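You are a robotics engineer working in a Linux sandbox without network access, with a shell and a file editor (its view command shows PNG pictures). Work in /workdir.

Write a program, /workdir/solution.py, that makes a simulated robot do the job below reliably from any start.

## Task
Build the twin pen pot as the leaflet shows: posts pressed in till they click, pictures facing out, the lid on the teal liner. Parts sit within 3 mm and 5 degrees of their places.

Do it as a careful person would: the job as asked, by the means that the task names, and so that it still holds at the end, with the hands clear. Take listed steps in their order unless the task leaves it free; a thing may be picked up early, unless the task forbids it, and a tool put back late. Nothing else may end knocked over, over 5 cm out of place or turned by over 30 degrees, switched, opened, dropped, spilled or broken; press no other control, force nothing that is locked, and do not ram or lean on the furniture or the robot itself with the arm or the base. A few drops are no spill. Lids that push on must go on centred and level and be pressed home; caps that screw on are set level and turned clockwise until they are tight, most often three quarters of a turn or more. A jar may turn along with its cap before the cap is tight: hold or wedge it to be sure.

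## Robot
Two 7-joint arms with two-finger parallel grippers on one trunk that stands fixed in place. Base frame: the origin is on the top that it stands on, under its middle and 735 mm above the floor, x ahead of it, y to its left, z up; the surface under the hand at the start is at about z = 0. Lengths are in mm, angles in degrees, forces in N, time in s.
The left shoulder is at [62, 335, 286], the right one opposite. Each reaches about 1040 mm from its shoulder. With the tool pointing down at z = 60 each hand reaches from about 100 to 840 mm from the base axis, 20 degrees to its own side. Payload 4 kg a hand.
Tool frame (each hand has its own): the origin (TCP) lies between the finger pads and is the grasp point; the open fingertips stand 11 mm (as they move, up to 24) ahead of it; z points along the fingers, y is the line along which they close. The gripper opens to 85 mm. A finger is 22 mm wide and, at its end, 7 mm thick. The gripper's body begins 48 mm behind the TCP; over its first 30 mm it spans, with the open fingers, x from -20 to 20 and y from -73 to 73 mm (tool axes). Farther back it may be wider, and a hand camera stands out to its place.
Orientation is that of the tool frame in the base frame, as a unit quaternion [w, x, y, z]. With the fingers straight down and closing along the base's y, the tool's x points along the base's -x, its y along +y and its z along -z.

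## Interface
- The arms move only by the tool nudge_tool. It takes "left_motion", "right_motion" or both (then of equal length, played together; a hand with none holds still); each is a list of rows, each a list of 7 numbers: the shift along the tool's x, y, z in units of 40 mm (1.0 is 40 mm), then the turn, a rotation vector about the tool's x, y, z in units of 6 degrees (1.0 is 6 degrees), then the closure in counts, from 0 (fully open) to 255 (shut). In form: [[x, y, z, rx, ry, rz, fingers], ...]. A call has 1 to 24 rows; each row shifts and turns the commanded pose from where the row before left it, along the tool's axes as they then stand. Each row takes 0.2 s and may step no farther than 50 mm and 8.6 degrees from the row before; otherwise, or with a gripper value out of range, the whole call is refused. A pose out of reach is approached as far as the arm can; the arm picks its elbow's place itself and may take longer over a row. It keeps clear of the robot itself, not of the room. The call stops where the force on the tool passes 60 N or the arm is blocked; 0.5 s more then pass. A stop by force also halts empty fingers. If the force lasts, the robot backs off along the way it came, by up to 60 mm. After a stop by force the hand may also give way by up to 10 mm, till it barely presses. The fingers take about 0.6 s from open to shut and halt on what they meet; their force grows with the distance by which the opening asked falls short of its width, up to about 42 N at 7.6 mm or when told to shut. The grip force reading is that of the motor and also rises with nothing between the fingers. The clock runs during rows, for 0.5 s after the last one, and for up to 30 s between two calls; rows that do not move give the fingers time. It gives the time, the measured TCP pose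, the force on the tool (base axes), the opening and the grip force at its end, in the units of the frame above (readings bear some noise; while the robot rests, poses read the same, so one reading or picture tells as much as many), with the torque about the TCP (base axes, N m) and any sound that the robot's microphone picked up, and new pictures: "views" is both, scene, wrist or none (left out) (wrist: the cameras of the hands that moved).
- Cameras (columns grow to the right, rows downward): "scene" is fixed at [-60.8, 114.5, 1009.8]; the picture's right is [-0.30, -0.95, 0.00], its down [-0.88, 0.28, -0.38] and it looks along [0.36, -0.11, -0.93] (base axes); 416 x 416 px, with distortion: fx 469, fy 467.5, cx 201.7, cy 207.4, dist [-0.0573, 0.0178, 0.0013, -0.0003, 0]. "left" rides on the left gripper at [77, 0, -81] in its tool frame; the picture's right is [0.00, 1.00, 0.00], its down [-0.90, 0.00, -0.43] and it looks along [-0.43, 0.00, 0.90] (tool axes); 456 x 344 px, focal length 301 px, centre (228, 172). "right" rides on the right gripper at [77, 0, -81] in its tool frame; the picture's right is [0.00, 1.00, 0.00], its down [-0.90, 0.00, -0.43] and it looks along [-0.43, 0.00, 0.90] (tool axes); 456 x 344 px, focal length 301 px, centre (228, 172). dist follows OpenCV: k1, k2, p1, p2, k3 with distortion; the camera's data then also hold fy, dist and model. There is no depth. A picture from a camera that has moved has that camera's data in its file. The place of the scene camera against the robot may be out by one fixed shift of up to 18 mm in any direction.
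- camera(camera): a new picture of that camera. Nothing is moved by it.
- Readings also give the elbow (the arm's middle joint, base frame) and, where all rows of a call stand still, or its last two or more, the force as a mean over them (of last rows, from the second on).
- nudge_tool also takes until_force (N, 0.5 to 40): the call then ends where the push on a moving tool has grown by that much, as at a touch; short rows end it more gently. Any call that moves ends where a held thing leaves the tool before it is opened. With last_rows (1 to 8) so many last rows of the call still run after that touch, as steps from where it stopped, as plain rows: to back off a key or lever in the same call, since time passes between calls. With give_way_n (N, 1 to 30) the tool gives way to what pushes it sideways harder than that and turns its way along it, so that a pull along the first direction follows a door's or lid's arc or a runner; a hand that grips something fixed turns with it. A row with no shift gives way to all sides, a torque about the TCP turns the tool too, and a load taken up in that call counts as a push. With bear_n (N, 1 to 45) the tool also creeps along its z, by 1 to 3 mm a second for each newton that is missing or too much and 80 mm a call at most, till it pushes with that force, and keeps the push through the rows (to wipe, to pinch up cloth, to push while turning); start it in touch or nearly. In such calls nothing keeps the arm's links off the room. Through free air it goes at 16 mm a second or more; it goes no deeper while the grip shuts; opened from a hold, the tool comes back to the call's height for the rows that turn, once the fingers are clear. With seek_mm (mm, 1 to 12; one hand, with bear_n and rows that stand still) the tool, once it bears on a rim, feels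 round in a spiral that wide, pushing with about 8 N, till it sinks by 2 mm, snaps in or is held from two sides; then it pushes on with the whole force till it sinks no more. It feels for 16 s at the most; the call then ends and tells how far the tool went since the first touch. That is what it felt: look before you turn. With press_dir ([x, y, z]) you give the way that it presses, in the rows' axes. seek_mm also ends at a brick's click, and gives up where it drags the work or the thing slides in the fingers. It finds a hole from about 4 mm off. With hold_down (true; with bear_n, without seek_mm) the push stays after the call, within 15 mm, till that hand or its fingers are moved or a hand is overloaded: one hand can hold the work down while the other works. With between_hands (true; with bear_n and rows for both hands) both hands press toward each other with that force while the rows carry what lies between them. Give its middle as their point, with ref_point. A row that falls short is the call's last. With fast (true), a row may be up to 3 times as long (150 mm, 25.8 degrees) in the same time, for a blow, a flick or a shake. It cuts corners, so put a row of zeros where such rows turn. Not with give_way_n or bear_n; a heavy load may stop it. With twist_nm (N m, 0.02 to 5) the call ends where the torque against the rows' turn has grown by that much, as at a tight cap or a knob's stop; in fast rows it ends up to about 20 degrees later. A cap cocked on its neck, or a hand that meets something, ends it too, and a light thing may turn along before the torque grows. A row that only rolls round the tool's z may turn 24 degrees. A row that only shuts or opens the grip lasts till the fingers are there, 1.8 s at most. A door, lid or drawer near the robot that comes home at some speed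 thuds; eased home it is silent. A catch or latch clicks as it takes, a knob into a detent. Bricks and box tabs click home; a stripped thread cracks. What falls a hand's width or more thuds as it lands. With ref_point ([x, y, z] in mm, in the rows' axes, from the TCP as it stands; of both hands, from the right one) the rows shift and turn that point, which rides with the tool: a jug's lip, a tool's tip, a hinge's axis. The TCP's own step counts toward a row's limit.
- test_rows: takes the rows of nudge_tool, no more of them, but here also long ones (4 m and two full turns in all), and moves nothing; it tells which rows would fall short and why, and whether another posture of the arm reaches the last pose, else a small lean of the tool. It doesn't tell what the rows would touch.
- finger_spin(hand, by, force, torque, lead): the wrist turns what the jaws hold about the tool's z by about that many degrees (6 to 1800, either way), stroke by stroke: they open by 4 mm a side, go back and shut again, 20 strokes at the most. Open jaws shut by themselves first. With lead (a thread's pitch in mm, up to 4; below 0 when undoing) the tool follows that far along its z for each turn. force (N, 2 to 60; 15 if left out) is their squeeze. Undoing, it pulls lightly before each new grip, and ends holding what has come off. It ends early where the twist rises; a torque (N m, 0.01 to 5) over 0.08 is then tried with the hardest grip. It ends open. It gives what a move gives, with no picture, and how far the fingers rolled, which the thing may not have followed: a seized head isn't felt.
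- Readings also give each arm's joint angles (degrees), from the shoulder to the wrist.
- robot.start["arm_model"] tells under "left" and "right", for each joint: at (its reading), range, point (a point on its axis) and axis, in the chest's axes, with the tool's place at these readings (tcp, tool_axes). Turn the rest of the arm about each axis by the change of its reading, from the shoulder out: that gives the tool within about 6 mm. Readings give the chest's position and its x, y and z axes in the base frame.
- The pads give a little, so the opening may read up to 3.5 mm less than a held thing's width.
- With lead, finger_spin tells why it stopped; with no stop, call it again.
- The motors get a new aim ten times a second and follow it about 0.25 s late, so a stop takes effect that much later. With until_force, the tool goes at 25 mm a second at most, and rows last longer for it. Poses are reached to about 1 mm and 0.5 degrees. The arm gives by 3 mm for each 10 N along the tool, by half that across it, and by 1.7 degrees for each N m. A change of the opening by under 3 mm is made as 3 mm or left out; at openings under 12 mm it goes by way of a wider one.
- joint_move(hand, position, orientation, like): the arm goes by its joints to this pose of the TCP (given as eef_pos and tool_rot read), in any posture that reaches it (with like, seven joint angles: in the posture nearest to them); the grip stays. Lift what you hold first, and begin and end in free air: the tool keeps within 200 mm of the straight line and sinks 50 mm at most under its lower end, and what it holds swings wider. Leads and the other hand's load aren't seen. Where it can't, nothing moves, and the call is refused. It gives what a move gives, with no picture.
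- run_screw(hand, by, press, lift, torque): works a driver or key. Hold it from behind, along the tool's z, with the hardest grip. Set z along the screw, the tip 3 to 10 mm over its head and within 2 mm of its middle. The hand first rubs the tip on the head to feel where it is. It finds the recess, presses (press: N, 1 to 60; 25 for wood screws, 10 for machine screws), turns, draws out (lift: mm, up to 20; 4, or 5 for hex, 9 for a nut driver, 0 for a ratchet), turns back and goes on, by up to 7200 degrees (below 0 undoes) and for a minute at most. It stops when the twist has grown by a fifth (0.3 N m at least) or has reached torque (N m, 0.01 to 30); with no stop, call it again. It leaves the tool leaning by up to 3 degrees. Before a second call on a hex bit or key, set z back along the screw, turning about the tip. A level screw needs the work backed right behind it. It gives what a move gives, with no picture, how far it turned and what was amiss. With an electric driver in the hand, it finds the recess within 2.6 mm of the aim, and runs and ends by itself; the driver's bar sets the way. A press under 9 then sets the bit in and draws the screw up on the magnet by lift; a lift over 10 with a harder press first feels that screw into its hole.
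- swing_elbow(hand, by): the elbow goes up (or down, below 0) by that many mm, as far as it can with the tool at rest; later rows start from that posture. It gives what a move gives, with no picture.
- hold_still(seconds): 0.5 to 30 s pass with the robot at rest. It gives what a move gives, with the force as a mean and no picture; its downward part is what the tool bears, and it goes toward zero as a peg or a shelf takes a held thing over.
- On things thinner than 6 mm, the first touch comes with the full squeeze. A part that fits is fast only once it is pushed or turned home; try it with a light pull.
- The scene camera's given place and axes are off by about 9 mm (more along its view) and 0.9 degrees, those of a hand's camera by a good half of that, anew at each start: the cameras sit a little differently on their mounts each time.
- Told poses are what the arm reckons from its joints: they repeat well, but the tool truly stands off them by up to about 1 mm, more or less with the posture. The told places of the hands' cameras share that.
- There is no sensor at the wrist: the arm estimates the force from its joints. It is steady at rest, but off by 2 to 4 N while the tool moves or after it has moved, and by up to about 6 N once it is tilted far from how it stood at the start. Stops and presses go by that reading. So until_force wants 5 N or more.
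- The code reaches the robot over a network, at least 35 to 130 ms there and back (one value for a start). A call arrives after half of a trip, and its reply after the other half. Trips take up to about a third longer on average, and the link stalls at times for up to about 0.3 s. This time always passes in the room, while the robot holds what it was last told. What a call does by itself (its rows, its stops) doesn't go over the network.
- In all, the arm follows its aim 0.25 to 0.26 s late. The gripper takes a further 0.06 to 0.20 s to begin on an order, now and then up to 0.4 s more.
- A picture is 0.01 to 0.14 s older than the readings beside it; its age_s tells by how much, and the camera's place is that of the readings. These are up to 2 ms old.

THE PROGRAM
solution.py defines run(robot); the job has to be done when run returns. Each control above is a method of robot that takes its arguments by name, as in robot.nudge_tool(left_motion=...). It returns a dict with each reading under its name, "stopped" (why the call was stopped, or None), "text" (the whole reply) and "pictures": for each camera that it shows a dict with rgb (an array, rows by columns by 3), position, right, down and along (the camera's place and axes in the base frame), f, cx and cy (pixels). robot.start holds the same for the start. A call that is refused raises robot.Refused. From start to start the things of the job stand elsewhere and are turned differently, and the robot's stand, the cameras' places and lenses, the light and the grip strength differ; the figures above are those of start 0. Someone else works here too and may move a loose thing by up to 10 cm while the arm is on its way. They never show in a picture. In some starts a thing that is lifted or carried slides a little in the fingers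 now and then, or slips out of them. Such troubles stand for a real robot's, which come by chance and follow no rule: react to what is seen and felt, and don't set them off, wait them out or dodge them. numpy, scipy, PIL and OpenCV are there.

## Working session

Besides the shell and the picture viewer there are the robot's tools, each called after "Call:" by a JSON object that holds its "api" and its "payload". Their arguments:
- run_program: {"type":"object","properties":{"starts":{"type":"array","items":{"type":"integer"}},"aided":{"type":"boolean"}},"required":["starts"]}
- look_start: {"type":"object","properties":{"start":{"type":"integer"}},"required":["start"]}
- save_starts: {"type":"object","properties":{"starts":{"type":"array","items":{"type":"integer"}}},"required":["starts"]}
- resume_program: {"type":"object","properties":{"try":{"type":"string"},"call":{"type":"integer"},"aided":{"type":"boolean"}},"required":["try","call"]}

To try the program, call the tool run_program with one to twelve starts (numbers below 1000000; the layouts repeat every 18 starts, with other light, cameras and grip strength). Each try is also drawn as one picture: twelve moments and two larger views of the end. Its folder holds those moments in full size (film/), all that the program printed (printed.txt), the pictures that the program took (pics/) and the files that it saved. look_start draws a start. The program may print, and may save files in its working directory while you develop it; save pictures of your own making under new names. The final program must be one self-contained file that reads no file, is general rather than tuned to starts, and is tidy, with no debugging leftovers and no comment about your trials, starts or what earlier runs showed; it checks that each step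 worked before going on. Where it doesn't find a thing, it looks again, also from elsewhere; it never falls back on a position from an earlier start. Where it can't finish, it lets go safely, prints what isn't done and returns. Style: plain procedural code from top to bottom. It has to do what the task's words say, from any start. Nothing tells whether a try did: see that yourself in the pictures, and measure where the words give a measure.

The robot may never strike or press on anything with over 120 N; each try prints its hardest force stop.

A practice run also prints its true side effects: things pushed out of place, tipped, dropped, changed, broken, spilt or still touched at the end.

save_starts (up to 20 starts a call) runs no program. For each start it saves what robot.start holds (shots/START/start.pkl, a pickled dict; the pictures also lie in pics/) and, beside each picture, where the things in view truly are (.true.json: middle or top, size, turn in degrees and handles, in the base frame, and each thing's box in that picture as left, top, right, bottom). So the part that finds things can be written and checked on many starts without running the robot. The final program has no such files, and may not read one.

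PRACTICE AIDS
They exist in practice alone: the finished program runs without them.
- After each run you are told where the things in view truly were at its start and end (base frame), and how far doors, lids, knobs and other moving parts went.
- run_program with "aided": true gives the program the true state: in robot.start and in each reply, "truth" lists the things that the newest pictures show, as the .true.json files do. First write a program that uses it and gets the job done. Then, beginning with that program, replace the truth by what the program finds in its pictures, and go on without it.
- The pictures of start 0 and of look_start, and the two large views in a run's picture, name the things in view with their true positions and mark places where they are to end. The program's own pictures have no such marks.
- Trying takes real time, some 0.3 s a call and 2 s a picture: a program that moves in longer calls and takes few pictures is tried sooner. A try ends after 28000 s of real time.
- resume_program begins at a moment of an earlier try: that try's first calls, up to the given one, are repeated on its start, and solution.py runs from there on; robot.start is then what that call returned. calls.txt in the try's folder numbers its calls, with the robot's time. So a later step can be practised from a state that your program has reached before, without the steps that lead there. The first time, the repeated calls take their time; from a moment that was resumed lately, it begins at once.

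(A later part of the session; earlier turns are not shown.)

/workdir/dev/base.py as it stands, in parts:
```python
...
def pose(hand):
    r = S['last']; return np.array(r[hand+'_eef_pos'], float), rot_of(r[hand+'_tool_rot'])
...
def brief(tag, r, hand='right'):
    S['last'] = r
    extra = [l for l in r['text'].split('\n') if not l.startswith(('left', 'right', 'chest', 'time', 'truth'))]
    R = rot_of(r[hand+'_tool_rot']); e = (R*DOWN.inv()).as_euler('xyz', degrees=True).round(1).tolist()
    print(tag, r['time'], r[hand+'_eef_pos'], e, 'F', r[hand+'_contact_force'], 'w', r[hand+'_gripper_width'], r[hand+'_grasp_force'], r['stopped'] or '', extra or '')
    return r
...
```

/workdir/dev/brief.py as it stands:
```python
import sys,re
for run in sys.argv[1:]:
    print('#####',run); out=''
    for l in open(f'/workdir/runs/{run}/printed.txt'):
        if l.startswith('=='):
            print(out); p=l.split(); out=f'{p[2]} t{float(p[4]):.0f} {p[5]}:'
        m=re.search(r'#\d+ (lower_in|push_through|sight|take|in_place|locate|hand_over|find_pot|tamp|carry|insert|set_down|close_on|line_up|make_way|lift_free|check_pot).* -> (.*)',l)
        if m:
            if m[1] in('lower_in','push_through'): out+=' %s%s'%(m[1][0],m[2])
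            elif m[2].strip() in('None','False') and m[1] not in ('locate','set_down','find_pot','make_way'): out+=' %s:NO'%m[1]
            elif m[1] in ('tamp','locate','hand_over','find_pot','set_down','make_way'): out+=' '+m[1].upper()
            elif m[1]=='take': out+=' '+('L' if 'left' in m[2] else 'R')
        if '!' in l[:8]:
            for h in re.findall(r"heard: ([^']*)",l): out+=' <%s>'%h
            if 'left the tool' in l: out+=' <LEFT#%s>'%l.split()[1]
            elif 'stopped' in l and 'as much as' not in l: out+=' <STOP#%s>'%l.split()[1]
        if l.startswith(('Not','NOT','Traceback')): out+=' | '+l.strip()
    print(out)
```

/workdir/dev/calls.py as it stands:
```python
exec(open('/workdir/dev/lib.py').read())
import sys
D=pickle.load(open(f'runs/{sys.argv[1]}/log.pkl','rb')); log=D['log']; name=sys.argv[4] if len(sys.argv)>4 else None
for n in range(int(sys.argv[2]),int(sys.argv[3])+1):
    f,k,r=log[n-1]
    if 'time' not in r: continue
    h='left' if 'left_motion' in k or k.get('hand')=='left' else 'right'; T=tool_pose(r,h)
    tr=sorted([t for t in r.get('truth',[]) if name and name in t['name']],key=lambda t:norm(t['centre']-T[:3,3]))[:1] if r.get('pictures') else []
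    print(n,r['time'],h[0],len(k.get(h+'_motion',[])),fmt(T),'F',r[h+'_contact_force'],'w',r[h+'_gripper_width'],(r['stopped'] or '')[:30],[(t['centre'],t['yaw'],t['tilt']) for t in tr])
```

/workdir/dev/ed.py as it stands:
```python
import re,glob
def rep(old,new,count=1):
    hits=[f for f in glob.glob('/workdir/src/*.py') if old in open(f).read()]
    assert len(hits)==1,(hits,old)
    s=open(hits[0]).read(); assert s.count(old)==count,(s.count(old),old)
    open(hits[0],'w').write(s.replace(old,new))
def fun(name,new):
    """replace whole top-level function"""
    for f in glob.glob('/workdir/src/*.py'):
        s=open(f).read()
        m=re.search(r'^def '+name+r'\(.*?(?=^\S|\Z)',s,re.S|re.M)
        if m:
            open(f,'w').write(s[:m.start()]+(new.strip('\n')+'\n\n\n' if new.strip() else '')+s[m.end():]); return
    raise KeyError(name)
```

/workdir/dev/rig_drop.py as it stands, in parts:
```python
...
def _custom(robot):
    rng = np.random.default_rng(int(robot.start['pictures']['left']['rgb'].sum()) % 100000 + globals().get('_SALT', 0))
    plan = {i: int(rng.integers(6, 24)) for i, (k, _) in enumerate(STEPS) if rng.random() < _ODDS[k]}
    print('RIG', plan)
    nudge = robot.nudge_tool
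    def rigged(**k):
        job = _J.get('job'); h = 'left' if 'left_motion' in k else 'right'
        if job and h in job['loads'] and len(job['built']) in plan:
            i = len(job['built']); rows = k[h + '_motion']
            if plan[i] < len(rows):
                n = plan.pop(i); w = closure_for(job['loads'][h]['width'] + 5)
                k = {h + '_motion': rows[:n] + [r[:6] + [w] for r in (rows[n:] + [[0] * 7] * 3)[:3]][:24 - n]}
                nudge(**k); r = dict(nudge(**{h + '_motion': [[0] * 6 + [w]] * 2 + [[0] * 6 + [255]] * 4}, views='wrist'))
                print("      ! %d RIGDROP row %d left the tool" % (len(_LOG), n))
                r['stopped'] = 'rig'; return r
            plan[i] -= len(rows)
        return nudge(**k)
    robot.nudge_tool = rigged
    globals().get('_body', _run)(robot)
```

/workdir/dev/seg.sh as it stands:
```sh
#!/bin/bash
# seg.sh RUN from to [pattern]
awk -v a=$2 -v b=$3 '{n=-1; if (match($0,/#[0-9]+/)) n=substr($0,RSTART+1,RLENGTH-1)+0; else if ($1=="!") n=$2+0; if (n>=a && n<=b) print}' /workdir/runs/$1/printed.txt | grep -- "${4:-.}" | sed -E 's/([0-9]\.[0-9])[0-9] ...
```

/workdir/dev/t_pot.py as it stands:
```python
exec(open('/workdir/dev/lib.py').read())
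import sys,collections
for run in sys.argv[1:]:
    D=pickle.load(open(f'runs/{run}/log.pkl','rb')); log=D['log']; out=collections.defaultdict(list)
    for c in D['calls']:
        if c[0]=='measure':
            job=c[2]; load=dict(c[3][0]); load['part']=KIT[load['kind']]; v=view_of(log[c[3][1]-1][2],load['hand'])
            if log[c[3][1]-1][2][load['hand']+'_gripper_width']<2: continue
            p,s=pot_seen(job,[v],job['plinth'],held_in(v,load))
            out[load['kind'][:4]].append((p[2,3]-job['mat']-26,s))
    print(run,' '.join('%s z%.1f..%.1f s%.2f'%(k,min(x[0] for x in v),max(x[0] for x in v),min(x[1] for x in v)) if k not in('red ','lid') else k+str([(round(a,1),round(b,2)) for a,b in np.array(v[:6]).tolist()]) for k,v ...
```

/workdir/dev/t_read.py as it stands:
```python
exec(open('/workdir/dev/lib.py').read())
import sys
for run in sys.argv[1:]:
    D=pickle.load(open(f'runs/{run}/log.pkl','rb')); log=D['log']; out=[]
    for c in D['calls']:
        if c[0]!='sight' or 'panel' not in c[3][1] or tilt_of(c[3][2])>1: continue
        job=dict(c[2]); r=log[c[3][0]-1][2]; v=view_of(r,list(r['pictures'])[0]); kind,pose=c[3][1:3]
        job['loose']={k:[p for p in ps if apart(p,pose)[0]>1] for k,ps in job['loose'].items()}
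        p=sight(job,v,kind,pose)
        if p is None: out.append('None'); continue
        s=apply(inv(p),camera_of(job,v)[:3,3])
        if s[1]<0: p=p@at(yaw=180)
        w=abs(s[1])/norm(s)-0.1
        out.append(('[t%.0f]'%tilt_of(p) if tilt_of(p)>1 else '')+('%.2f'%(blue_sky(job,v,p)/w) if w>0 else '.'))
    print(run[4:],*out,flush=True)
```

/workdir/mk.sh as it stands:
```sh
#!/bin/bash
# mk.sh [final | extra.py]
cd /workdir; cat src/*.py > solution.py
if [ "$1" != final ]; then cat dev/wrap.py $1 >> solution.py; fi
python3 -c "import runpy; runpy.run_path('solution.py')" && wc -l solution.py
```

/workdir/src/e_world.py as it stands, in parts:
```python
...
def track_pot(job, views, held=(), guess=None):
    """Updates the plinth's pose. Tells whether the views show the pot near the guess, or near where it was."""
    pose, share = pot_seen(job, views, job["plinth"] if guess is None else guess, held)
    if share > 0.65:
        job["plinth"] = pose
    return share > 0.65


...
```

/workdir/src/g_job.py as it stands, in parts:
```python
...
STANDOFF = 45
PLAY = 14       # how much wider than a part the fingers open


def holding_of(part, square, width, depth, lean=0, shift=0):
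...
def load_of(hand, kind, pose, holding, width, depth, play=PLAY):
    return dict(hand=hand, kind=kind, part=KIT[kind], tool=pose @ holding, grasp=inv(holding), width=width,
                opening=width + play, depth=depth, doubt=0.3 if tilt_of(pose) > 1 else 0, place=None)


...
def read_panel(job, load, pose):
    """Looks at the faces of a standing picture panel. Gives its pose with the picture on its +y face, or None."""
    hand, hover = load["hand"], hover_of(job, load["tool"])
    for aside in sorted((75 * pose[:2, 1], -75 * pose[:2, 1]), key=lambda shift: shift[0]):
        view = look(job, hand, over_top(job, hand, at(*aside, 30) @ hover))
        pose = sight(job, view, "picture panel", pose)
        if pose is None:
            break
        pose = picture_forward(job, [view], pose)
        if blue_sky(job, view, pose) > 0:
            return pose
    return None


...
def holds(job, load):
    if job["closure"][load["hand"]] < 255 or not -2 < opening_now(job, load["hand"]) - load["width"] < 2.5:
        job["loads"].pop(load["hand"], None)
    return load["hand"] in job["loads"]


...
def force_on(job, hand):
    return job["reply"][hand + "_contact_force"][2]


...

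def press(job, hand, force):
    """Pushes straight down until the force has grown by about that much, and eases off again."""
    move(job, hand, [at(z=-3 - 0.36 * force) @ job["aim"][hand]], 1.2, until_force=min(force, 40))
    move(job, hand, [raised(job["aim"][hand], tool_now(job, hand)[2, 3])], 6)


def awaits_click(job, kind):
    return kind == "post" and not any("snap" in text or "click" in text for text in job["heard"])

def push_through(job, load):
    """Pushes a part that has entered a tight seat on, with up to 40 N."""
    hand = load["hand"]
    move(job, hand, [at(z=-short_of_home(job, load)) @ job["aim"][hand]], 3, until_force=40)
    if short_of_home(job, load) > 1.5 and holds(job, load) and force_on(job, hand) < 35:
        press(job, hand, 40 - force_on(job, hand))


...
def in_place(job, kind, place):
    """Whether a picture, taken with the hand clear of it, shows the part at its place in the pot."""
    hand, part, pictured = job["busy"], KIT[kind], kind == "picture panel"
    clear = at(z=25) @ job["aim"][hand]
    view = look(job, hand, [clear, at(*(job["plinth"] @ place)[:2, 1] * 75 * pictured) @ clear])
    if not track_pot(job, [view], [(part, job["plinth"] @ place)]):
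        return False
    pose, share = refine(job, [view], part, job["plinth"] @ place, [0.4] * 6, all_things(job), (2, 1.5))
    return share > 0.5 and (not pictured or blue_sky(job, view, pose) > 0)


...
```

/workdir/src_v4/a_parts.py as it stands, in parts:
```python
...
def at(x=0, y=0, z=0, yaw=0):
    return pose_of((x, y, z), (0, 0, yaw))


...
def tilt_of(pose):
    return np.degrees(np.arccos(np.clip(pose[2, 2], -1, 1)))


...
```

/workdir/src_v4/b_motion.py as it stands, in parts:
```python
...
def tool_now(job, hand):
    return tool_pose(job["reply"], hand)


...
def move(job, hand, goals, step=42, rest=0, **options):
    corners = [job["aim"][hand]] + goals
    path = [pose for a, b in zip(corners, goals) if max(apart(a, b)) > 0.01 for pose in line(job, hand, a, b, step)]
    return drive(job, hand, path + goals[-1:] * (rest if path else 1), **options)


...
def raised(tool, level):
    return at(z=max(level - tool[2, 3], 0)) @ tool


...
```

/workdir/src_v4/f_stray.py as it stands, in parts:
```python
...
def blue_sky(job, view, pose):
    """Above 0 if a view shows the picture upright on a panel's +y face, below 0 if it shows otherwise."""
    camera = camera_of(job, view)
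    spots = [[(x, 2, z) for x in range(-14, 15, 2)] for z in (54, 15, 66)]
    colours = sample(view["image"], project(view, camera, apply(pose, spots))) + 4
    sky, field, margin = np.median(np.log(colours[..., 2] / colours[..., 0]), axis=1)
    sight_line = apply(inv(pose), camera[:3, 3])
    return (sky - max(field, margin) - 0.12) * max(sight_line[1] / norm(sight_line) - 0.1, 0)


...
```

```bash
cd /workdir && cat > /tmp/e10.py <<'E'
exec(open('/workdir/dev/ed.py').read())
rep('return (sky - max(field, margin) - 0.12) * max(','return min(sky - field - 0.3, sky - margin - 0.05) * max(')
rep('''    if share > 0.65:
        job["plinth"] = pose
    return share > 0.65''','''    if share > 0.58:
        job["plinth"] = pose
    return share > 0.58''')
rep('sorted((75 * pose[:2, 1], -75 * pose[:2, 1])','sorted((ASIDE * pose[:2, 1], -ASIDE * pose[:2, 1])')
rep('[:2, 1] * 75 * pictured','[:2, 1] * ASIDE * pictured')
rep('PLAY = 14       # how much wider than a part the fingers open\n','PLAY = 14       # how much wider than a part the fingers open\nASIDE = 85      # how far a hand moves off a panel\'s plane to see its face\n')
rep('doubt=0.3 if tilt_of(pose) > 1 else 0','doubt=0.3 if tilt_of(pose) > 9 else 0')
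E
python3 /tmp/e10.py; python3 dev/t_read.py 017_start{22,26,29}; python3 dev/t_pot.py 017_start{20,22,24,26,28} 2>&1 | cut -c1-330; dev/seg.sh 017_start22 278 290 '!\|press\|push\|lower\|tamp'; python3 dev/calls.py 017_start22 275 289; python3 dev/calls.py 017_start24 26 34
```

```text
start22 . . . 0.25 . 0.24 . 0.19 . 0.29 .
start26 . . . 0.32 . 0.31 . 0.16 . 0.33 .
start29 . . . [t6]0.46 [t6]. 0.32 . [t6]0.08 [t6]. 0.32 .
017_start20 post z-0.2..0.1 s0.87 pink z-0.2..0.2 s0.89 pict z-0.2..0.0 s0.82 top  z-0.1..-0.0 s0.84 teal z-0.1..-0.1 s0.97 red [(0.0, 0.97), (-0.0, 0.97)] lid[(-0.1, 0.99), (-0.1, 0.98)]
017_start22 post z-0.0..0.7 s0.92 pink z0.4..0.8 s0.91 pict z-0.0..0.5 s0.87 top  z-0.1..0.1 s0.85 teal z-0.0..0.1 s0.97 red [(-0.0, 0.96), (-0.0, 0.9)] lid[(0.2, 0.99), (0.2, 0.97)]
017_start24 post z-0.1..0.2 s0.92 pink z-0.2..0.1 s0.94 pict z-0.0..0.1 s0.91 top  z-0.0..0.0 s0.92 teal z0.0..0.0 s0.97 red [(-0.1, 0.98), (-0.0, 0.98)] lid[(-0.1, 0.98), (-0.1, 0.91), (-0.1, 0.98), (-0.1, 0.94), (-0.1, 0.92)]
017_start26 post z-0.1..0.4 s0.82 pink z0.5..0.9 s0.93 pict z-0.1..0.7 s0.86 top  z-0.2..0.6 s0.63 teal z0.1..0.2 s0.98 red [(0.0, 0.97), (0.1, 0.97), (0.1, 0.98)] lid[(-0.0, 0.98), (0.0, 0.93), (-0.0, 0.94)]
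017_start28 post z-0.2..0.3 s0.92 pink z-0.1..0.1 s0.82 pict z-0.1..0.2 s0.83 top  z0.0..0.1 s0.89 teal z-0.1..-0.0 s0.98 red [(-0.0, 0.97), (-0.0, 0.99)] lid[(-0.2, 0.98), (-0.1, 0.99)]
#278 press left 29.8 -> None
#278 push_through -> 0.1
#280 press left 18 -> None
! 288 776.3 left [310.4, 69.0, 162.7] F [1.8, 1.0, 0.4] w 38.1 ['stopped in row 4 (left hand): the held thing left the tool; the commanded pose is now the ']
#288 tamp teal liner -> True
#288 press_home -> True
275 751.3 l 24 [312.10 68.40 139.00 | -179.8 -0.5 -0.3] F [1.6, 0.4, 3.0] w 46.5  []
276 752.3 l 2 [312.30 68.20 138.00 | -179.8 -0.5 -0.3] F [0.4, 1.8, 10.2] w 46.5  []
277 755.4 l 13 [313.50 68.00 134.60 | -179.8 -0.5 -0.3] F [-1.9, 5.0, 34.2] w 46.5  []
278 756.2 l 1 [313.60 67.90 134.60 | -179.8 -0.5 -0.3] F [-1.7, 4.7, 34.0] w 46.5  []
279 758.6 l 9 [313.90 67.40 132.00 | -180.0 -0.5 -0.3] F [-4.0, 5.9, 49.8] w 46.5  []
280 759.3 l 1 [314.00 67.30 132.00 | -180.0 -0.5 -0.3] F [-3.9, 5.7, 49.8] w 46.5  []
281 760.7 l 1 [313.80 67.50 132.00 | -179.9 -0.5 -0.5] F [2.7, 0.9, 3.1] w 58.4  []
282 762.8 l 5 [312.10 68.40 156.60 | -179.7 -0.5 -0.3] F [0.7, 1.7, 1.0] w 58.4  []
283 764.8 l 5 [311.40 68.70 231.40 | -180.0 0.0 -0.3] F [2.9, -0.4, 0.3] w 58.4  []
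284 765.9 l 1 [311.60 68.70 231.10 | -180.0 0.0 -0.3] F [2.9, -0.2, 0.3] w 38.1  []
285 766.7 l 1 [311.60 68.70 231.10 | -180.0 0.0 -0.3] F [2.9, -0.1, 0.3] w 38.1  []
286 772.1 l 24 [310.50 68.90 162.70 | -179.9 0.1 -0.3] F [1.1, 1.2, 2.8] w 38.1  []
287 775.1 l 10 [311.10 68.00 144.60 | -179.9 -0.1 -0.2] F [-0.7, 2.5, 23.4] w 36.0  []
288 776.3 l 4 [310.40 69.00 162.70 | 179.8 -0.0 -0.2] F [1.8, 1.0, 0.4] w 38.1 stopped in row 4 (left hand):  []
289 777.7 l 4 [310.60 69.10 187.90 | 179.8 -0.1 -0.3] F [3.1, 0.4, -0.7] w 38.1  []
26 164.4 r 24 [342.50 32.20 115.30 | 179.9 -7.7 89.9] F [1.7, 2.3, 0.1] w 15.9  []
27 167.0 r 10 [342.70 32.30 114.20 | 179.9 -7.7 89.9] F [2.3, 2.0, 0.1] w 15.9  []
28 170.3 r 10 [341.70 32.40 115.10 | 179.7 -7.8 90.3] F [2.2, 1.0, -0.8] w 15.9  []
29 174.2 r 18 [341.80 32.90 108.70 | 179.7 -7.8 90.3] F [1.6, 0.3, -1.2] w 15.9 stopped in row 13 (right hand) []
30 175.7 r 4 [341.80 32.50 100.30 | 179.7 -7.8 90.3] F [1.1, 0.4, -0.4] w 15.9  []
31 178.7 r 12 [342.30 32.80 98.50 | 179.8 -7.9 90.3] F [-0.5, -4.1, 20.4] w 15.9  []
32 179.5 r 1 [342.40 32.90 98.50 | 179.8 -7.9 90.3] F [-0.4, -4.1, 20.3] w 15.9  []
33 181.1 r 1 [342.20 32.40 98.50 | 179.8 -8.1 90.3] F [1.8, 1.0, -1.8] w 28.1  []
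34 182.7 r 5 [341.80 26.80 132.60 | 179.7 -7.6 90.3] F [1.3, 0.7, -1.2] w 28.1  []
```

```bash
cd /workdir && cat > /tmp/e11.py <<'E'
exec(open('/workdir/dev/ed.py').read())
fun('press','''
def press(job, hand, force):
    """Pushes straight down until the force has grown by about that much, or to 48 N in all, and eases off again."""
    force = min(force, 48 - force_on(job, hand), 40)
    if force >= 5:
        move(job, hand, [at(z=-3 - 0.36 * force) @ job["aim"][hand]], 1.2, until_force=force)
        move(job, hand, [raised(job["aim"][hand], tool_now(job, hand)[2, 3])], 6)
''')
rep(' and holds(job, load) and force_on(job, hand) < 35:',' and holds(job, load):')
E
python3 /tmp/e11.py; sed -i "s/^_ODDS = .*/_ODDS = {'post': 0.08, 'pink panel': 0.15, 'picture panel': 0.15, 'top frame': 0.6, 'teal liner': 0.5, 'red liner': 0.5, 'lid': 0.6}/; s/rng.integers(6, 24)/rng.integers(6, 24 if i < 13 else 14 if i < 16 else 20)/" dev/rig_drop.py; ./mk.sh dev/rig_drop.py; rm -rf src_v5; cp -r src src_v5
```

```text
1554 solution.py
```

Call:
{"api": "run_program", "payload": {"starts": [0,1,2,4,5,7,8,9], "aided": true}}

```text
start 0: the program ran to its end; ended at 1412 s after 492 calls; force stops 0; side effects: none; picture: runs/018_start0/film.png
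truly, at the start (base frame, mm): pen pot plinth middle [310.0, 98.0, 22.0], turned -90.0 degrees; picture panel middle [445.0, -170.0, 44.0], turned -90.0 degrees; picture panel middle [385.0, -170.0, 44.0], turned -90.0 degrees; picture panel middle [325.0, -170.0, 44.0], turned -90.0 degrees; picture panel middle [265.0, -170.0, 44.0], turned -90.0 degrees; pink panel middle [445.0, -262.0, 44.0], turned -90.0 degrees; pink panel middle [385.0, -262.0, 44.0], turned -90.0 degrees; pink panel middle [325.0, -262.0, 44.0], turned -90.0 degrees; white top frame middle [435.0, 255.0, 24.0], turned -90.0 degrees; red liner middle [435.0, 124.0, 53.0], turned -90.0 degrees; teal liner middle [435.0, 44.0, 53.0], turned -90.0 degrees; liner lid middle [255.0, -262.0, 21.0], turned -90.0 degrees; grooved post middle [280.0, 232.0, 54.0], turned -90.0 degrees; grooved post middle [280.0, 280.0, 54.0], turned -90.0 degrees; grooved post middle [280.0, 328.0, 54.0], turned -90.0 degrees; grooved post middle [335.0, 232.0, 54.0], turned -90.0 degrees
truly, at the end (base frame, mm): pen pot plinth middle [311.0, 96.0, 22.0], turned -89.0 degrees; picture panel middle [279.0, 128.0, 70.0], turned -88.0 degrees; picture panel middle [280.0, 64.0, 70.0], turned -89.0 degrees; picture panel middle [344.0, 65.0, 70.0], turned 91.0 degrees; picture panel middle [343.0, 128.0, 70.0], turned 91.0 degrees; white top frame middle [311.0, 97.0, 108.0], turned -89.0 degrees; red liner middle [310.0, 129.0, 79.0], turned -88.0 degrees; teal liner middle [312.0, 64.0, 79.0], turned -89.0 degrees; liner lid middle [311.0, 64.0, 128.0], turned -89.0 degrees; grooved post middle [343.0, 96.0, 67.0], turned -89.0 degrees; grooved post middle [280.0, 31.0, 67.0], turned -89.0 degrees; grooved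 post middle [344.0, 32.0, 67.0], turned -88.0 degrees; grooved post middle [278.0, 159.0, 67.0], turned -89.0 degrees; grooved post middle [342.0, 160.0, 67.0], turned -89.0 degrees; grooved post middle [279.0, 95.0, 67.0], turned -89.0 degrees; orange t-shirt middle [261.0, 587.0, 38.0], its own corners (two of the hem, then the upper outer ends) [[188.0, 587.0, 1.0], [260.0, 601.0, 1.0], [314.0, 494.0, 1.0], [212.0, 672.0, 1.0]], the middle of its top edge [340.0, 578.0, 7.0], 19% lying open
                                                                                                                                                                                                                                                                                                                                                                                                                                                                                                                                                                                                                                                                                                                                                                                                                                                                                                                                                                                                                                                                                                                                                                                                                                                                                                                                                                                                                                                                                                                                                                                                                                                                                                                                                                                                                                                                                                                                                                            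                                                                                                                                                                                                                                                                                                                                                                                                                                                                                             
END built 17 real 1725 s cpu 219 {'left': '[-2.56 -1.12 -2.47|0.1 0.1 -0.1]', 'right': '[0.64 3.81 11.27|0.2 -0.2 -0.0]'}

start 1: the program ran to its end; ended at 1343 s after 458 calls; force stops 0; side effects: none; picture: runs/018_start1/film.png
truly, at the start (base frame, mm): pen pot plinth middle [310.0, 98.0, 22.0], turned -90.0 degrees; picture panel middle [445.0, -170.0, 44.0], turned -90.0 degrees; picture panel middle [385.0, -170.0, 44.0], turned -90.0 degrees; picture panel middle [325.0, -170.0, 44.0], turned -90.0 degrees; picture panel middle [265.0, -170.0, 44.0], turned -90.0 degrees; pink panel middle [445.0, -262.0, 44.0], turned -90.0 degrees; pink panel middle [385.0, -262.0, 44.0], turned -90.0 degrees; pink panel middle [325.0, -262.0, 44.0], turned -90.0 degrees; white top frame middle [435.0, 255.0, 24.0], turned -90.0 degrees; red liner middle [435.0, 124.0, 53.0], turned -90.0 degrees; teal liner middle [435.0, 44.0, 53.0], turned -90.0 degrees; liner lid middle [255.0, -262.0, 21.0], turned -90.0 degrees; grooved post middle [280.0, 232.0, 54.0], turned -90.0 degrees; grooved post middle [280.0, 280.0, 54.0], turned -90.0 degrees; grooved post middle [280.0, 328.0, 54.0], turned -90.0 degrees; grooved post middle [335.0, 232.0, 54.0], turned -90.0 degrees
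truly, at the end (base frame, mm): pen pot plinth middle [311.0, 99.0, 22.0], turned -89.0 degrees; picture panel middle [278.0, 130.0, 70.0], turned -89.0 degrees; picture panel middle [342.0, 131.0, 70.0], turned 91.0 degrees; picture panel middle [343.0, 67.0, 70.0], turned 91.0 degrees; picture panel middle [279.0, 67.0, 70.0], turned -89.0 degrees; white top frame middle [311.0, 99.0, 108.0], turned -89.0 degrees; red liner middle [311.0, 131.0, 79.0], turned -89.0 degrees; teal liner middle [312.0, 67.0, 79.0], turned -89.0 degrees; liner lid middle [312.0, 67.0, 128.0], turned -89.0 degrees; grooved post middle [279.0, 98.0, 67.0], turned -89.0 degrees; grooved post middle [343.0, 99.0, 67.0], turned -89.0 degrees; grooved post middle [279.0, 34.0, 67.0], turned -89.0 degrees; grooved post middle [278.0, 162.0, 67.0], turned -89.0 degrees; grooved post middle [342.0, 163.0, 67.0], turned -89.0 degrees; grooved post middle [343.0, 35.0, 67.0], turned -90.0 degrees; orange t-shirt middle [261.0, 587.0, 38.0], its own corners (two of the hem, then the upper outer ends) [[188.0, 587.0, 1.0], [260.0, 601.0, 1.0], [314.0, 494.0, 1.0], [212.0, 672.0, 1.0]], the middle of its top edge [340.0, 578.0, 7.0], 19% lying open
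                                                                                                                                                                                                                                                                                                                                                                                                                                                                                                                                                                                                                                                                                                                                                                                                                                                                                                                                                                                                                                                                                                                                                                                                                                                                                                                                                                                                                                                                                                                                                                                                                                                                                                                                                                                                                                                                                                                                                                                                                                                                                                                                                                                                                                                                                                                                                                                                                                                                         
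END built 17 real 1660 s cpu 266 {'left': '[-6.03 -5.35 8.00|0.2 0.1 -0.0]', 'right': '[4.81 -1.70 9.03|-0.2 -0.1 -0.4]'}

start 2: the program ran to its end; ended at 1407 s after 481 calls; force stops 0; side effects: none; picture: runs/018_start2/film.png
truly, at the start (base frame, mm): pen pot plinth middle [310.0, 98.0, 22.0], turned -90.0 degrees; picture panel middle [445.0, -170.0, 44.0], turned -90.0 degrees; picture panel middle [385.0, -170.0, 44.0], turned -90.0 degrees; picture panel middle [325.0, -170.0, 44.0], turned -90.0 degrees; picture panel middle [265.0, -170.0, 44.0], turned -90.0 degrees; pink panel middle [445.0, -262.0, 44.0], turned -90.0 degrees; pink panel middle [385.0, -262.0, 44.0], turned -90.0 degrees; pink panel middle [325.0, -262.0, 44.0], turned -90.0 degrees; white top frame middle [435.0, 255.0, 24.0], turned -90.0 degrees; red liner middle [435.0, 124.0, 53.0], turned -90.0 degrees; teal liner middle [435.0, 44.0, 53.0], turned -90.0 degrees; liner lid middle [255.0, -262.0, 21.0], turned -90.0 degrees; grooved post middle [280.0, 232.0, 54.0], turned -90.0 degrees; grooved post middle [280.0, 280.0, 54.0], turned -90.0 degrees; grooved post middle [280.0, 328.0, 54.0], turned -90.0 degrees; grooved post middle [335.0, 232.0, 54.0], turned -90.0 degrees
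truly, at the end (base frame, mm): pen pot plinth middle [312.0, 99.0, 22.0], turned -90.0 degrees; picture panel middle [280.0, 131.0, 70.0], turned -89.0 degrees; picture panel middle [280.0, 66.0, 70.0], turned -90.0 degrees; white top frame middle [312.0, 99.0, 108.0], turned -90.0 degrees; red liner middle [312.0, 131.0, 79.0], turned -90.0 degrees; teal liner middle [312.0, 68.0, 79.0], turned -180.0 degrees; liner lid middle [312.0, 68.0, 128.0], turned -90.0 degrees; grooved post middle [344.0, 99.0, 67.0], turned -92.0 degrees; grooved post middle [280.0, 99.0, 67.0], turned -90.0 degrees; grooved post middle [344.0, 35.0, 67.0], turned -90.0 degrees; grooved post middle [280.0, 163.0, 67.0], turned -90.0 degrees; grooved post middle [280.0, 35.0, 67.0], turned -90.0 degrees; orange t-shirt middle [261.0, 587.0, 38.0], its own corners (two of the hem, then the upper outer ends) [[188.0, 587.0, 1.0], [260.0, 601.0, 1.0], [314.0, 494.0, 1.0], [212.0, 672.0, 1.0]], the middle of its top edge [340.0, 578.0, 7.0], 19% lying open
                                                                                                                                                                                                                                                                                                                                                                                                                                                                                                                                                                                                                                                                                                                                                                                                                                                                                                                                                                                                                                                                                                                                                                                                                                                                                                                                                                                                      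                                                                                                                                                                                                                                                                                                                                                                                                                                                                                                                                                                                                                                                                                                                                                                                                                                                                                                                                                                                                                                                                      
END built 17 real 1709 s cpu 242 {'left': '[3.74 -2.18 -5.83|0.1 0.2 0.0]', 'right': '[-3.15 4.51 5.89|-0.0 0.2 0.6]'}

start 4: the program ran to its end; ended at 1228 s after 427 calls; force stops 0; side effects: none; picture: runs/018_start4/film.png
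truly, at the start (base frame, mm): pen pot plinth middle [310.0, 98.0, 22.0], turned -90.0 degrees; picture panel middle [445.0, -170.0, 44.0], turned -90.0 degrees; picture panel middle [385.0, -170.0, 44.0], turned -90.0 degrees; picture panel middle [325.0, -170.0, 44.0], turned -90.0 degrees; picture panel middle [265.0, -170.0, 44.0], turned -90.0 degrees; pink panel middle [445.0, -262.0, 44.0], turned -90.0 degrees; pink panel middle [385.0, -262.0, 44.0], turned -90.0 degrees; pink panel middle [325.0, -262.0, 44.0], turned -90.0 degrees; white top frame middle [435.0, 255.0, 24.0], turned -90.0 degrees; red liner middle [435.0, 124.0, 53.0], turned -90.0 degrees; teal liner middle [435.0, 44.0, 53.0], turned -90.0 degrees; liner lid middle [255.0, -262.0, 21.0], turned -90.0 degrees; grooved post middle [280.0, 232.0, 54.0], turned -90.0 degrees; grooved post middle [280.0, 280.0, 54.0], turned -90.0 degrees; grooved post middle [280.0, 328.0, 54.0], turned -90.0 degrees; grooved post middle [335.0, 232.0, 54.0], turned -90.0 degrees
truly, at the end (base frame, mm): pen pot plinth middle [311.0, 99.0, 22.0], turned -90.0 degrees; picture panel middle [278.0, 67.0, 70.0], turned -90.0 degrees; pink panel middle [310.0, 163.0, 70.0], turned -180.0 degrees; white top frame middle [310.0, 99.0, 108.0], turned -90.0 degrees; red liner middle [311.0, 130.0, 79.0], turned -180.0 degrees; teal liner middle [311.0, 66.0, 79.0], turned -90.0 degrees; liner lid middle [311.0, 67.0, 132.0], turned -91.0 degrees; grooved post middle [278.0, 163.0, 67.0], turned -90.0 degrees; grooved post middle [342.0, 163.0, 67.0], turned -89.0 degrees; grooved post middle [279.0, 35.0, 67.0], turned -180.0 degrees; orange t-shirt middle [261.0, 587.0, 38.0], its own corners (two of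 the hem, then the upper outer ends) [[188.0, 587.0, 1.0], [260.0, 601.0, 1.0], [314.0, 494.0, 1.0], [212.0, 672.0, 1.0]], the middle of its top edge [340.0, 578.0, 7.0], 19% lying open
                                                                                                                                                                                                                                                                                                                                                                                                                                                                                                                                                                                                                                                                                                                                                                                                                                                                                                                                                                                                                                                                                                                                                                                                                                                                                                                                                                                                                                                                                                                                                                                                                                                                                                                                                                                                                                                                                                                                                                                                                                                                                                                                                                                                                                                                                                      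                                                                                                                                                                  
END built 16 real 1492 s cpu 199 {'left': '[2.60 -1.63 2.21|-0.1 -0.1 0.1]', 'right': '[-2.96 -1.63 -6.99|-0.3 0.7 -0.1]'}

start 5: the program ran to its end; ended at 1519 s after 504 calls; force stops 0; side effects: none; picture: runs/018_start5/film.png
truly, at the start (base frame, mm): pen pot plinth middle [310.0, 98.0, 22.0], turned -90.0 degrees; picture panel middle [445.0, -170.0, 44.0], turned -90.0 degrees; picture panel middle [385.0, -170.0, 44.0], turned -90.0 degrees; picture panel middle [325.0, -170.0, 44.0], turned -90.0 degrees; picture panel middle [265.0, -170.0, 44.0], turned -90.0 degrees; pink panel middle [445.0, -262.0, 44.0], turned -90.0 degrees; pink panel middle [385.0, -262.0, 44.0], turned -90.0 degrees; pink panel middle [325.0, -262.0, 44.0], turned -90.0 degrees; white top frame middle [435.0, 255.0, 24.0], turned -90.0 degrees; red liner middle [435.0, 124.0, 53.0], turned -90.0 degrees; teal liner middle [435.0, 44.0, 53.0], turned -90.0 degrees; liner lid middle [255.0, -262.0, 21.0], turned -90.0 degrees; grooved post middle [280.0, 232.0, 54.0], turned -90.0 degrees; grooved post middle [280.0, 280.0, 54.0], turned -90.0 degrees; grooved post middle [280.0, 328.0, 54.0], turned -90.0 degrees; grooved post middle [335.0, 232.0, 54.0], turned -90.0 degrees
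truly, at the end (base frame, mm): pen pot plinth middle [310.0, 98.0, 22.0], turned -89.0 degrees; picture panel middle [277.0, 130.0, 70.0], turned -89.0 degrees; picture panel middle [278.0, 65.0, 70.0], turned -89.0 degrees; picture panel middle [341.0, 130.0, 70.0], turned 91.0 degrees; white top frame middle [309.0, 98.0, 108.0], turned -89.0 degrees; red liner middle [519.0, 183.0, 29.0], turned -1.0 degrees; teal liner middle [310.0, 66.0, 79.0], turned -89.0 degrees; liner lid middle [255.0, -262.0, 21.0], turned -90.0 degrees; grooved post middle [278.0, 33.0, 67.0], turned -88.0 degrees; grooved post middle [277.0, 161.0, 67.0], turned -89.0 degrees; grooved post middle [341.0, 162.0, 67.0], turned -88.0 degrees; grooved post middle [278.0, 97.0, 67.0], turned -89.0 degrees; orange t-shirt middle [261.0, 587.0, 38.0], its own corners (two of the hem, then the upper outer ends) [[188.0, 587.0, 1.0], [260.0, 601.0, 1.0], [314.0, 494.0, 1.0], [212.0, 672.0, 1.0]], the middle of its top edge [340.0, 578.0, 7.0], 19% lying open
                                                                                                                                                                                                                                                                                                                                                                                                                                                                                                                                                                                                                                                                                                                                                                                                                                                                                                                                                                                                                                                                                                                                                                                                                                                                                                                                                                                                     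                                                                                                                                                                                                                                                                                                                                                                                                                                                                                                                                                                                                                                                                                                                                                                                                                                                                                                                                                                                                                                                                 
END built 15 real 1681 s cpu 258 {'left': '[-0.57 -1.05 -0.23|-0.4 0.1 -0.1]', 'right': '[-1.94 -2.64 -5.83|0.0 -0.4 -0.2]'}

start 7: the program ran to its end; ended at 1120 s after 396 calls; force stops 0; side effects: none; picture: runs/018_start7/film.png
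truly, at the start (base frame, mm): pen pot plinth middle [310.0, 98.0, 22.0], turned -90.0 degrees; picture panel middle [445.0, -170.0, 44.0], turned -90.0 degrees; picture panel middle [385.0, -170.0, 44.0], turned -90.0 degrees; picture panel middle [325.0, -170.0, 44.0], turned -90.0 degrees; picture panel middle [265.0, -170.0, 44.0], turned -90.0 degrees; pink panel middle [445.0, -262.0, 44.0], turned -90.0 degrees; pink panel middle [385.0, -262.0, 44.0], turned -90.0 degrees; pink panel middle [325.0, -262.0, 44.0], turned -90.0 degrees; white top frame middle [435.0, 255.0, 24.0], turned -90.0 degrees; red liner middle [435.0, 124.0, 53.0], turned -90.0 degrees; teal liner middle [435.0, 44.0, 53.0], turned -90.0 degrees; liner lid middle [255.0, -262.0, 21.0], turned -90.0 degrees; grooved post middle [280.0, 232.0, 54.0], turned -90.0 degrees; grooved post middle [280.0, 280.0, 54.0], turned -90.0 degrees; grooved post middle [335.0, 232.0, 54.0], turned -90.0 degrees; grooved post middle [335.0, 280.0, 54.0], turned -90.0 degrees
truly, at the end (base frame, mm): pen pot plinth middle [311.0, 99.0, 22.0], turned -89.0 degrees; picture panel middle [278.0, 131.0, 70.0], turned -89.0 degrees; picture panel middle [279.0, 67.0, 70.0], turned -89.0 degrees; picture panel middle [342.0, 131.0, 70.0], turned 91.0 degrees; picture panel middle [343.0, 67.0, 70.0], turned 91.0 degrees; white top frame middle [310.0, 98.0, 108.0], turned -89.0 degrees; red liner middle [309.0, 131.0, 79.0], turned -89.0 degrees; teal liner middle [311.0, 65.0, 79.0], turned -89.0 degrees; liner lid middle [311.0, 65.0, 128.0], turned -89.0 degrees; grooved post middle [343.0, 99.0, 67.0], turned -89.0 degrees; grooved post middle [279.0, 98.0, 67.0], turned -89.0 degrees; grooved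 post middle [344.0, 35.0, 67.0], turned -89.0 degrees; grooved post middle [278.0, 162.0, 67.0], turned -89.0 degrees; grooved post middle [342.0, 163.0, 67.0], turned -88.0 degrees; grooved post middle [280.0, 34.0, 67.0], turned -179.0 degrees; orange t-shirt middle [261.0, 587.0, 38.0], its own corners (two of the hem, then the upper outer ends) [[187.0, 587.0, 1.0], [260.0, 601.0, 1.0], [314.0, 494.0, 1.0], [211.0, 672.0, 1.0]], the middle of its top edge [340.0, 578.0, 7.0], 19% lying open
                                                                                                                                                                                                                                                                                                                                                                                                                                                                                                                                                                                                                                                                                                                                                                                                                                                                                                                                                                                                                                                                                                                                                                                                                                                                                                                                                                                                                                                                                                                                                                                                                                                                                                                                                                                                                                                                                                                                                                           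                                                                                                                                                                                                                                                                                                                                                                                                                                                                                           
END built 17 real 1378 s cpu 183 {'left': '[0.54 -4.52 -11.55|-0.4 -0.2 -0.2]', 'right': '[-0.58 4.70 -4.07|-0.5 0.6 -0.3]'}

start 8: the program ran to its end; ended at 1320 s after 436 calls; force stops 0; side effects: none; picture: runs/018_start8/film.png
truly, at the start (base frame, mm): pen pot plinth middle [310.0, 98.0, 22.0], turned -90.0 degrees; picture panel middle [445.0, -170.0, 44.0], turned -90.0 degrees; picture panel middle [385.0, -170.0, 44.0], turned -90.0 degrees; picture panel middle [325.0, -170.0, 44.0], turned -90.0 degrees; pink panel middle [445.0, -262.0, 44.0], turned -90.0 degrees; pink panel middle [385.0, -262.0, 44.0], turned -90.0 degrees; pink panel middle [325.0, -262.0, 44.0], turned -90.0 degrees; white top frame middle [435.0, 255.0, 24.0], turned -90.0 degrees; red liner middle [435.0, 124.0, 53.0], turned -90.0 degrees; teal liner middle [435.0, 44.0, 53.0], turned -90.0 degrees; grooved post middle [280.0, 232.0, 54.0], turned -90.0 degrees; grooved post middle [280.0, 280.0, 54.0], turned -90.0 degrees; grooved post middle [280.0, 328.0, 54.0], turned -90.0 degrees; grooved post middle [335.0, 232.0, 54.0], turned -90.0 degrees; grooved post middle [335.0, 280.0, 54.0], turned -90.0 degrees; grooved post middle [335.0, 328.0, 54.0], turned -90.0 degrees
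truly, at the end (base frame, mm): pen pot plinth middle [315.0, 99.0, 22.0], turned -89.0 degrees; pink panel middle [314.0, 163.0, 70.0], turned 1.0 degrees; white top frame middle [315.0, 99.0, 108.0], turned -89.0 degrees; grooved post middle [282.0, 163.0, 67.0], turned -89.0 degrees; grooved post middle [346.0, 163.0, 67.0], turned -90.0 degrees; orange t-shirt middle [261.0, 587.0, 38.0], its own corners (two of the hem, then the upper outer ends) [[188.0, 587.0, 1.0], [260.0, 601.0, 1.0], [314.0, 494.0, 1.0], [212.0, 672.0, 1.0]], the middle of its top edge [340.0, 578.0, 7.0], 19% lying open
                                                                                                                                                                                                                                                                                                                                                                                                                                                                                                                                                                                                                                                                                                                                                                                                                                                                                                                                                                                                                                                                                                                                                                                                                                                                                                                                                                                                                                                                                                                                                                                                                                                                                                                                                                                                                                                               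                                                                                                                                                                                                                                                                                                                                                                                                                                                                                                                                                                                                           
END built 16 real 1568 s cpu 246 {'left': '[4.59 -2.65 6.08|-0.1 0.1 -0.3]', 'right': '[-2.03 2.65 7.27|-0.5 0.3 -0.2]'}

start 9: the program ran to its end; ended at 1270 s after 428 calls; force stops 0; side effects: twin liner red is still touched; picture: runs/018_start9/film.png
truly, at the start (base frame, mm): pen pot plinth middle [310.0, 98.0, 22.0], turned -90.0 degrees; picture panel middle [445.0, -170.0, 44.0], turned -90.0 degrees; picture panel middle [385.0, -170.0, 44.0], turned -90.0 degrees; picture panel middle [325.0, -170.0, 44.0], turned -90.0 degrees; picture panel middle [265.0, -170.0, 44.0], turned -90.0 degrees; pink panel middle [445.0, -262.0, 44.0], turned -90.0 degrees; pink panel middle [385.0, -262.0, 44.0], turned -90.0 degrees; pink panel middle [325.0, -262.0, 44.0], turned -90.0 degrees; white top frame middle [435.0, 255.0, 24.0], turned -90.0 degrees; red liner middle [435.0, 124.0, 53.0], turned -90.0 degrees; teal liner middle [435.0, 44.0, 53.0], turned -90.0 degrees; liner lid middle [255.0, -262.0, 21.0], turned -90.0 degrees; grooved post middle [280.0, 232.0, 54.0], turned -90.0 degrees; grooved post middle [280.0, 280.0, 54.0], turned -90.0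 degrees; grooved post middle [280.0, 328.0, 54.0], turned -90.0 degrees; grooved post middle [335.0, 232.0, 54.0], turned -90.0 degrees
truly, at the end (base frame, mm): pen pot plinth middle [311.0, 97.0, 22.0], turned -90.0 degrees; picture panel middle [279.0, 129.0, 70.0], turned -89.0 degrees; picture panel middle [343.0, 129.0, 70.0], turned 91.0 degrees; picture panel middle [280.0, 65.0, 70.0], turned -89.0 degrees; picture panel middle [344.0, 65.0, 70.0], turned 91.0 degrees; pink panel middle [312.0, 32.0, 70.0], turned -180.0 degrees; pink panel middle [311.0, 161.0, 70.0], turned 1.0 degrees; pink panel middle [311.0, 97.0, 70.0], turned -180.0 degrees; white top frame middle [370.0, 567.0, 272.0], turned 75.0 degrees; red liner middle [360.0, 532.0, 251.0], turned 75.0 degrees; teal liner middle [376.0, 592.0, 237.0], turned 75.0 degrees; liner lid middle [255.0, -262.0, 21.0], turned -90.0 degrees; grooved post middle [279.0, 97.0, 67.0], turned -89.0 degrees; grooved post middle [343.0, 97.0, 67.0], turned -90.0 degrees; grooved post middle [280.0, 33.0, 67.0], turned -89.0 degrees; grooved post middle [279.0, 161.0, 67.0], turned -89.0 degrees
                                                                                                                                                                                                                                                                                                                                                                                                                                                                                                                                                                                                                                                                                                                                                                                                                                                                                                                                                                                                                                                                                                                                                                                                                                                                  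                                                                                                                                                                                                                                                                                                                                                                                                                                                                                                                                                                                                                                                                                                                                                                                                                                                                                                                                                                                                                                                                                                                                                                                                   
END built 15 real 1655 s cpu 279 {'left': '[-2.06 -0.59 -5.75|-0.2 -0.1 -0.5]', 'right': '[-6.56 -5.61 -1.30|0.2 -0.3 -0.3]'}
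```

```bash
cd /workdir && cat > dev/odd.sh <<'E'
#!/bin/bash
for r in /workdir/runs/$1_*; do r=$(basename $r); python3 /workdir/dev/brief.py $r > /tmp/b.txt; echo "## $r snaps $(grep -c snap /tmp/b.txt)"; grep -E 'LOCATE|Not|NO|STOP|l[0-9.-]+ (p[0-9.-]+ )?l[0-9.-]|thud|Trace' /tmp/b.txt | sed 's/ FIND_POT//g; s/Still to set in.*//' | cut -c1-400; done
E
chmod +x dev/odd.sh; dev/odd.sh 018
```

```text
## 018_start0 snaps 6
17 t112 post: L l10.99 l6.97 p0.97 <snap>
121 t401 pink: R <thud> <LEFT#130> carry:NO LOCATE L HAND_OVER line_up:NO insert:NO SET_DOWN LOCATE R l0.74
241 t720 pink: R <thud> <LEFT#248> carry:NO LOCATE L HAND_OVER l66.31 p0.81
327 t956 picture: L <thud> <LEFT#337> carry:NO LOCATE L HAND_OVER l0.80
433 t1240 red: L <LEFT#440> carry:NO LOCATE TAMP
457 t1310 lid: L <thud> <LEFT#464> carry:NO LOCATE L l0.66
## 018_start1 snaps 6
32 t170 post: L <thud> <LEFT#40> line_up:NO insert:NO LOCATE <snap> TAMP
134 t416 pink: R <thud> <LEFT#141> carry:NO LOCATE L HAND_OVER l70.30 l0.65
228 t662 picture: R <LEFT#238> line_up:NO insert:NO LOCATE L l0.68
276 t836 picture: R <thud> <LEFT#285> carry:NO LOCATE L HAND_OVER l0.88
346 t1037 top: L <LEFT#354> carry:NO LOCATE L l0.02
401 t1193 red: L <thud> <LEFT#409> carry:NO LOCATE L l73.03 p0.03
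## 018_start2 snaps 6
130 t414 pink: R <thud> <LEFT#137> carry:NO LOCATE L HAND_OVER l69.54 l66.44 p0.64
184 t569 pink: R <thud> <LEFT#193> carry:NO LOCATE L HAND_OVER l2.37 p1.57 TAMP
334 t949 top: L <LEFT#342> carry:NO LOCATE L l0.29
371 t1068 teal: L <thud> <LEFT#379> carry:NO LOCATE sight:NO take:NO LOCATE MAKE_WAY take:NO LOCATE L HAND_OVER l72.66 p0.16
## 018_start4 snaps 6
118 t399 pink: R <thud> <LEFT#126> carry:NO LOCATE R HAND_OVER l1.84 TAMP
193 t594 pink: R l5.43 p5.23 l1.12
302 t856 top: L <LEFT#310> carry:NO LOCATE L l0.04
371 t1027 lid: L <LEFT#378> carry:NO | Not done: the lid can't be found. 
## 018_start5 snaps 6
62 t242 post: L l11.05 l1.15 <snap>
136 t424 pink: R <thud> <LEFT#143> carry:NO LOCATE R l1.21
189 t555 picture: R <thud> <LEFT#197> carry:NO LOCATE R HAND_OVER l1.23
340 t934 red: L <LEFT#347> carry:NO LOCATE close_on:NO take:NO LOCATE close_on:NO take:NO LOCATE close_on:NO take:NO LOCATE close_on:NO take:NO LOCATE close_on:NO take:NO LOCATE close_on:NO take:NO LOCATE close_on:NO take:NO LOCATE close_on:NO take:NO LOCATE close_on:NO take:NO | Not done: the red liner won't go in. 
## 018_start7 snaps 6
231 t659 picture: L <thud> <LEFT#241> carry:NO LOCATE L HAND_OVER l0.84
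285 t816 top: L <thud> <LEFT#293> carry:NO LOCATE L l-0.20
318 t909 teal: L <LEFT#325> carry:NO LOCATE L l73.31 p0.31
357 t1017 red: L <LEFT#364> carry:NO LOCATE <LEFT#380> TAMP
## 018_start8 snaps 6
66 t264 post: L <thud> <LEFT#74> line_up:NO insert:NO LOCATE R l1.57 <snap>
179 t607 pink: R <LEFT#186> carry:NO LOCATE L l1.26
327 t980 teal: L <LEFT#335> carry:NO LOCATE L l72.77 p0.07
384 t1134 lid: L <LEFT#391> carry:NO | Not done: the lid can't be found. 
## 018_start9 snaps 6
83 t281 post: L <thud> <LEFT#92> line_up:NO insert:NO LOCATE R HAND_OVER l1.73 <snap>
271 t748 picture: L <thud> <LEFT#280> carry:NO LOCATE L HAND_OVER l1.23
362 t990 red: L l72.94 p-0.56 tamp:NO | Not done: the red liner can't be found. 
```

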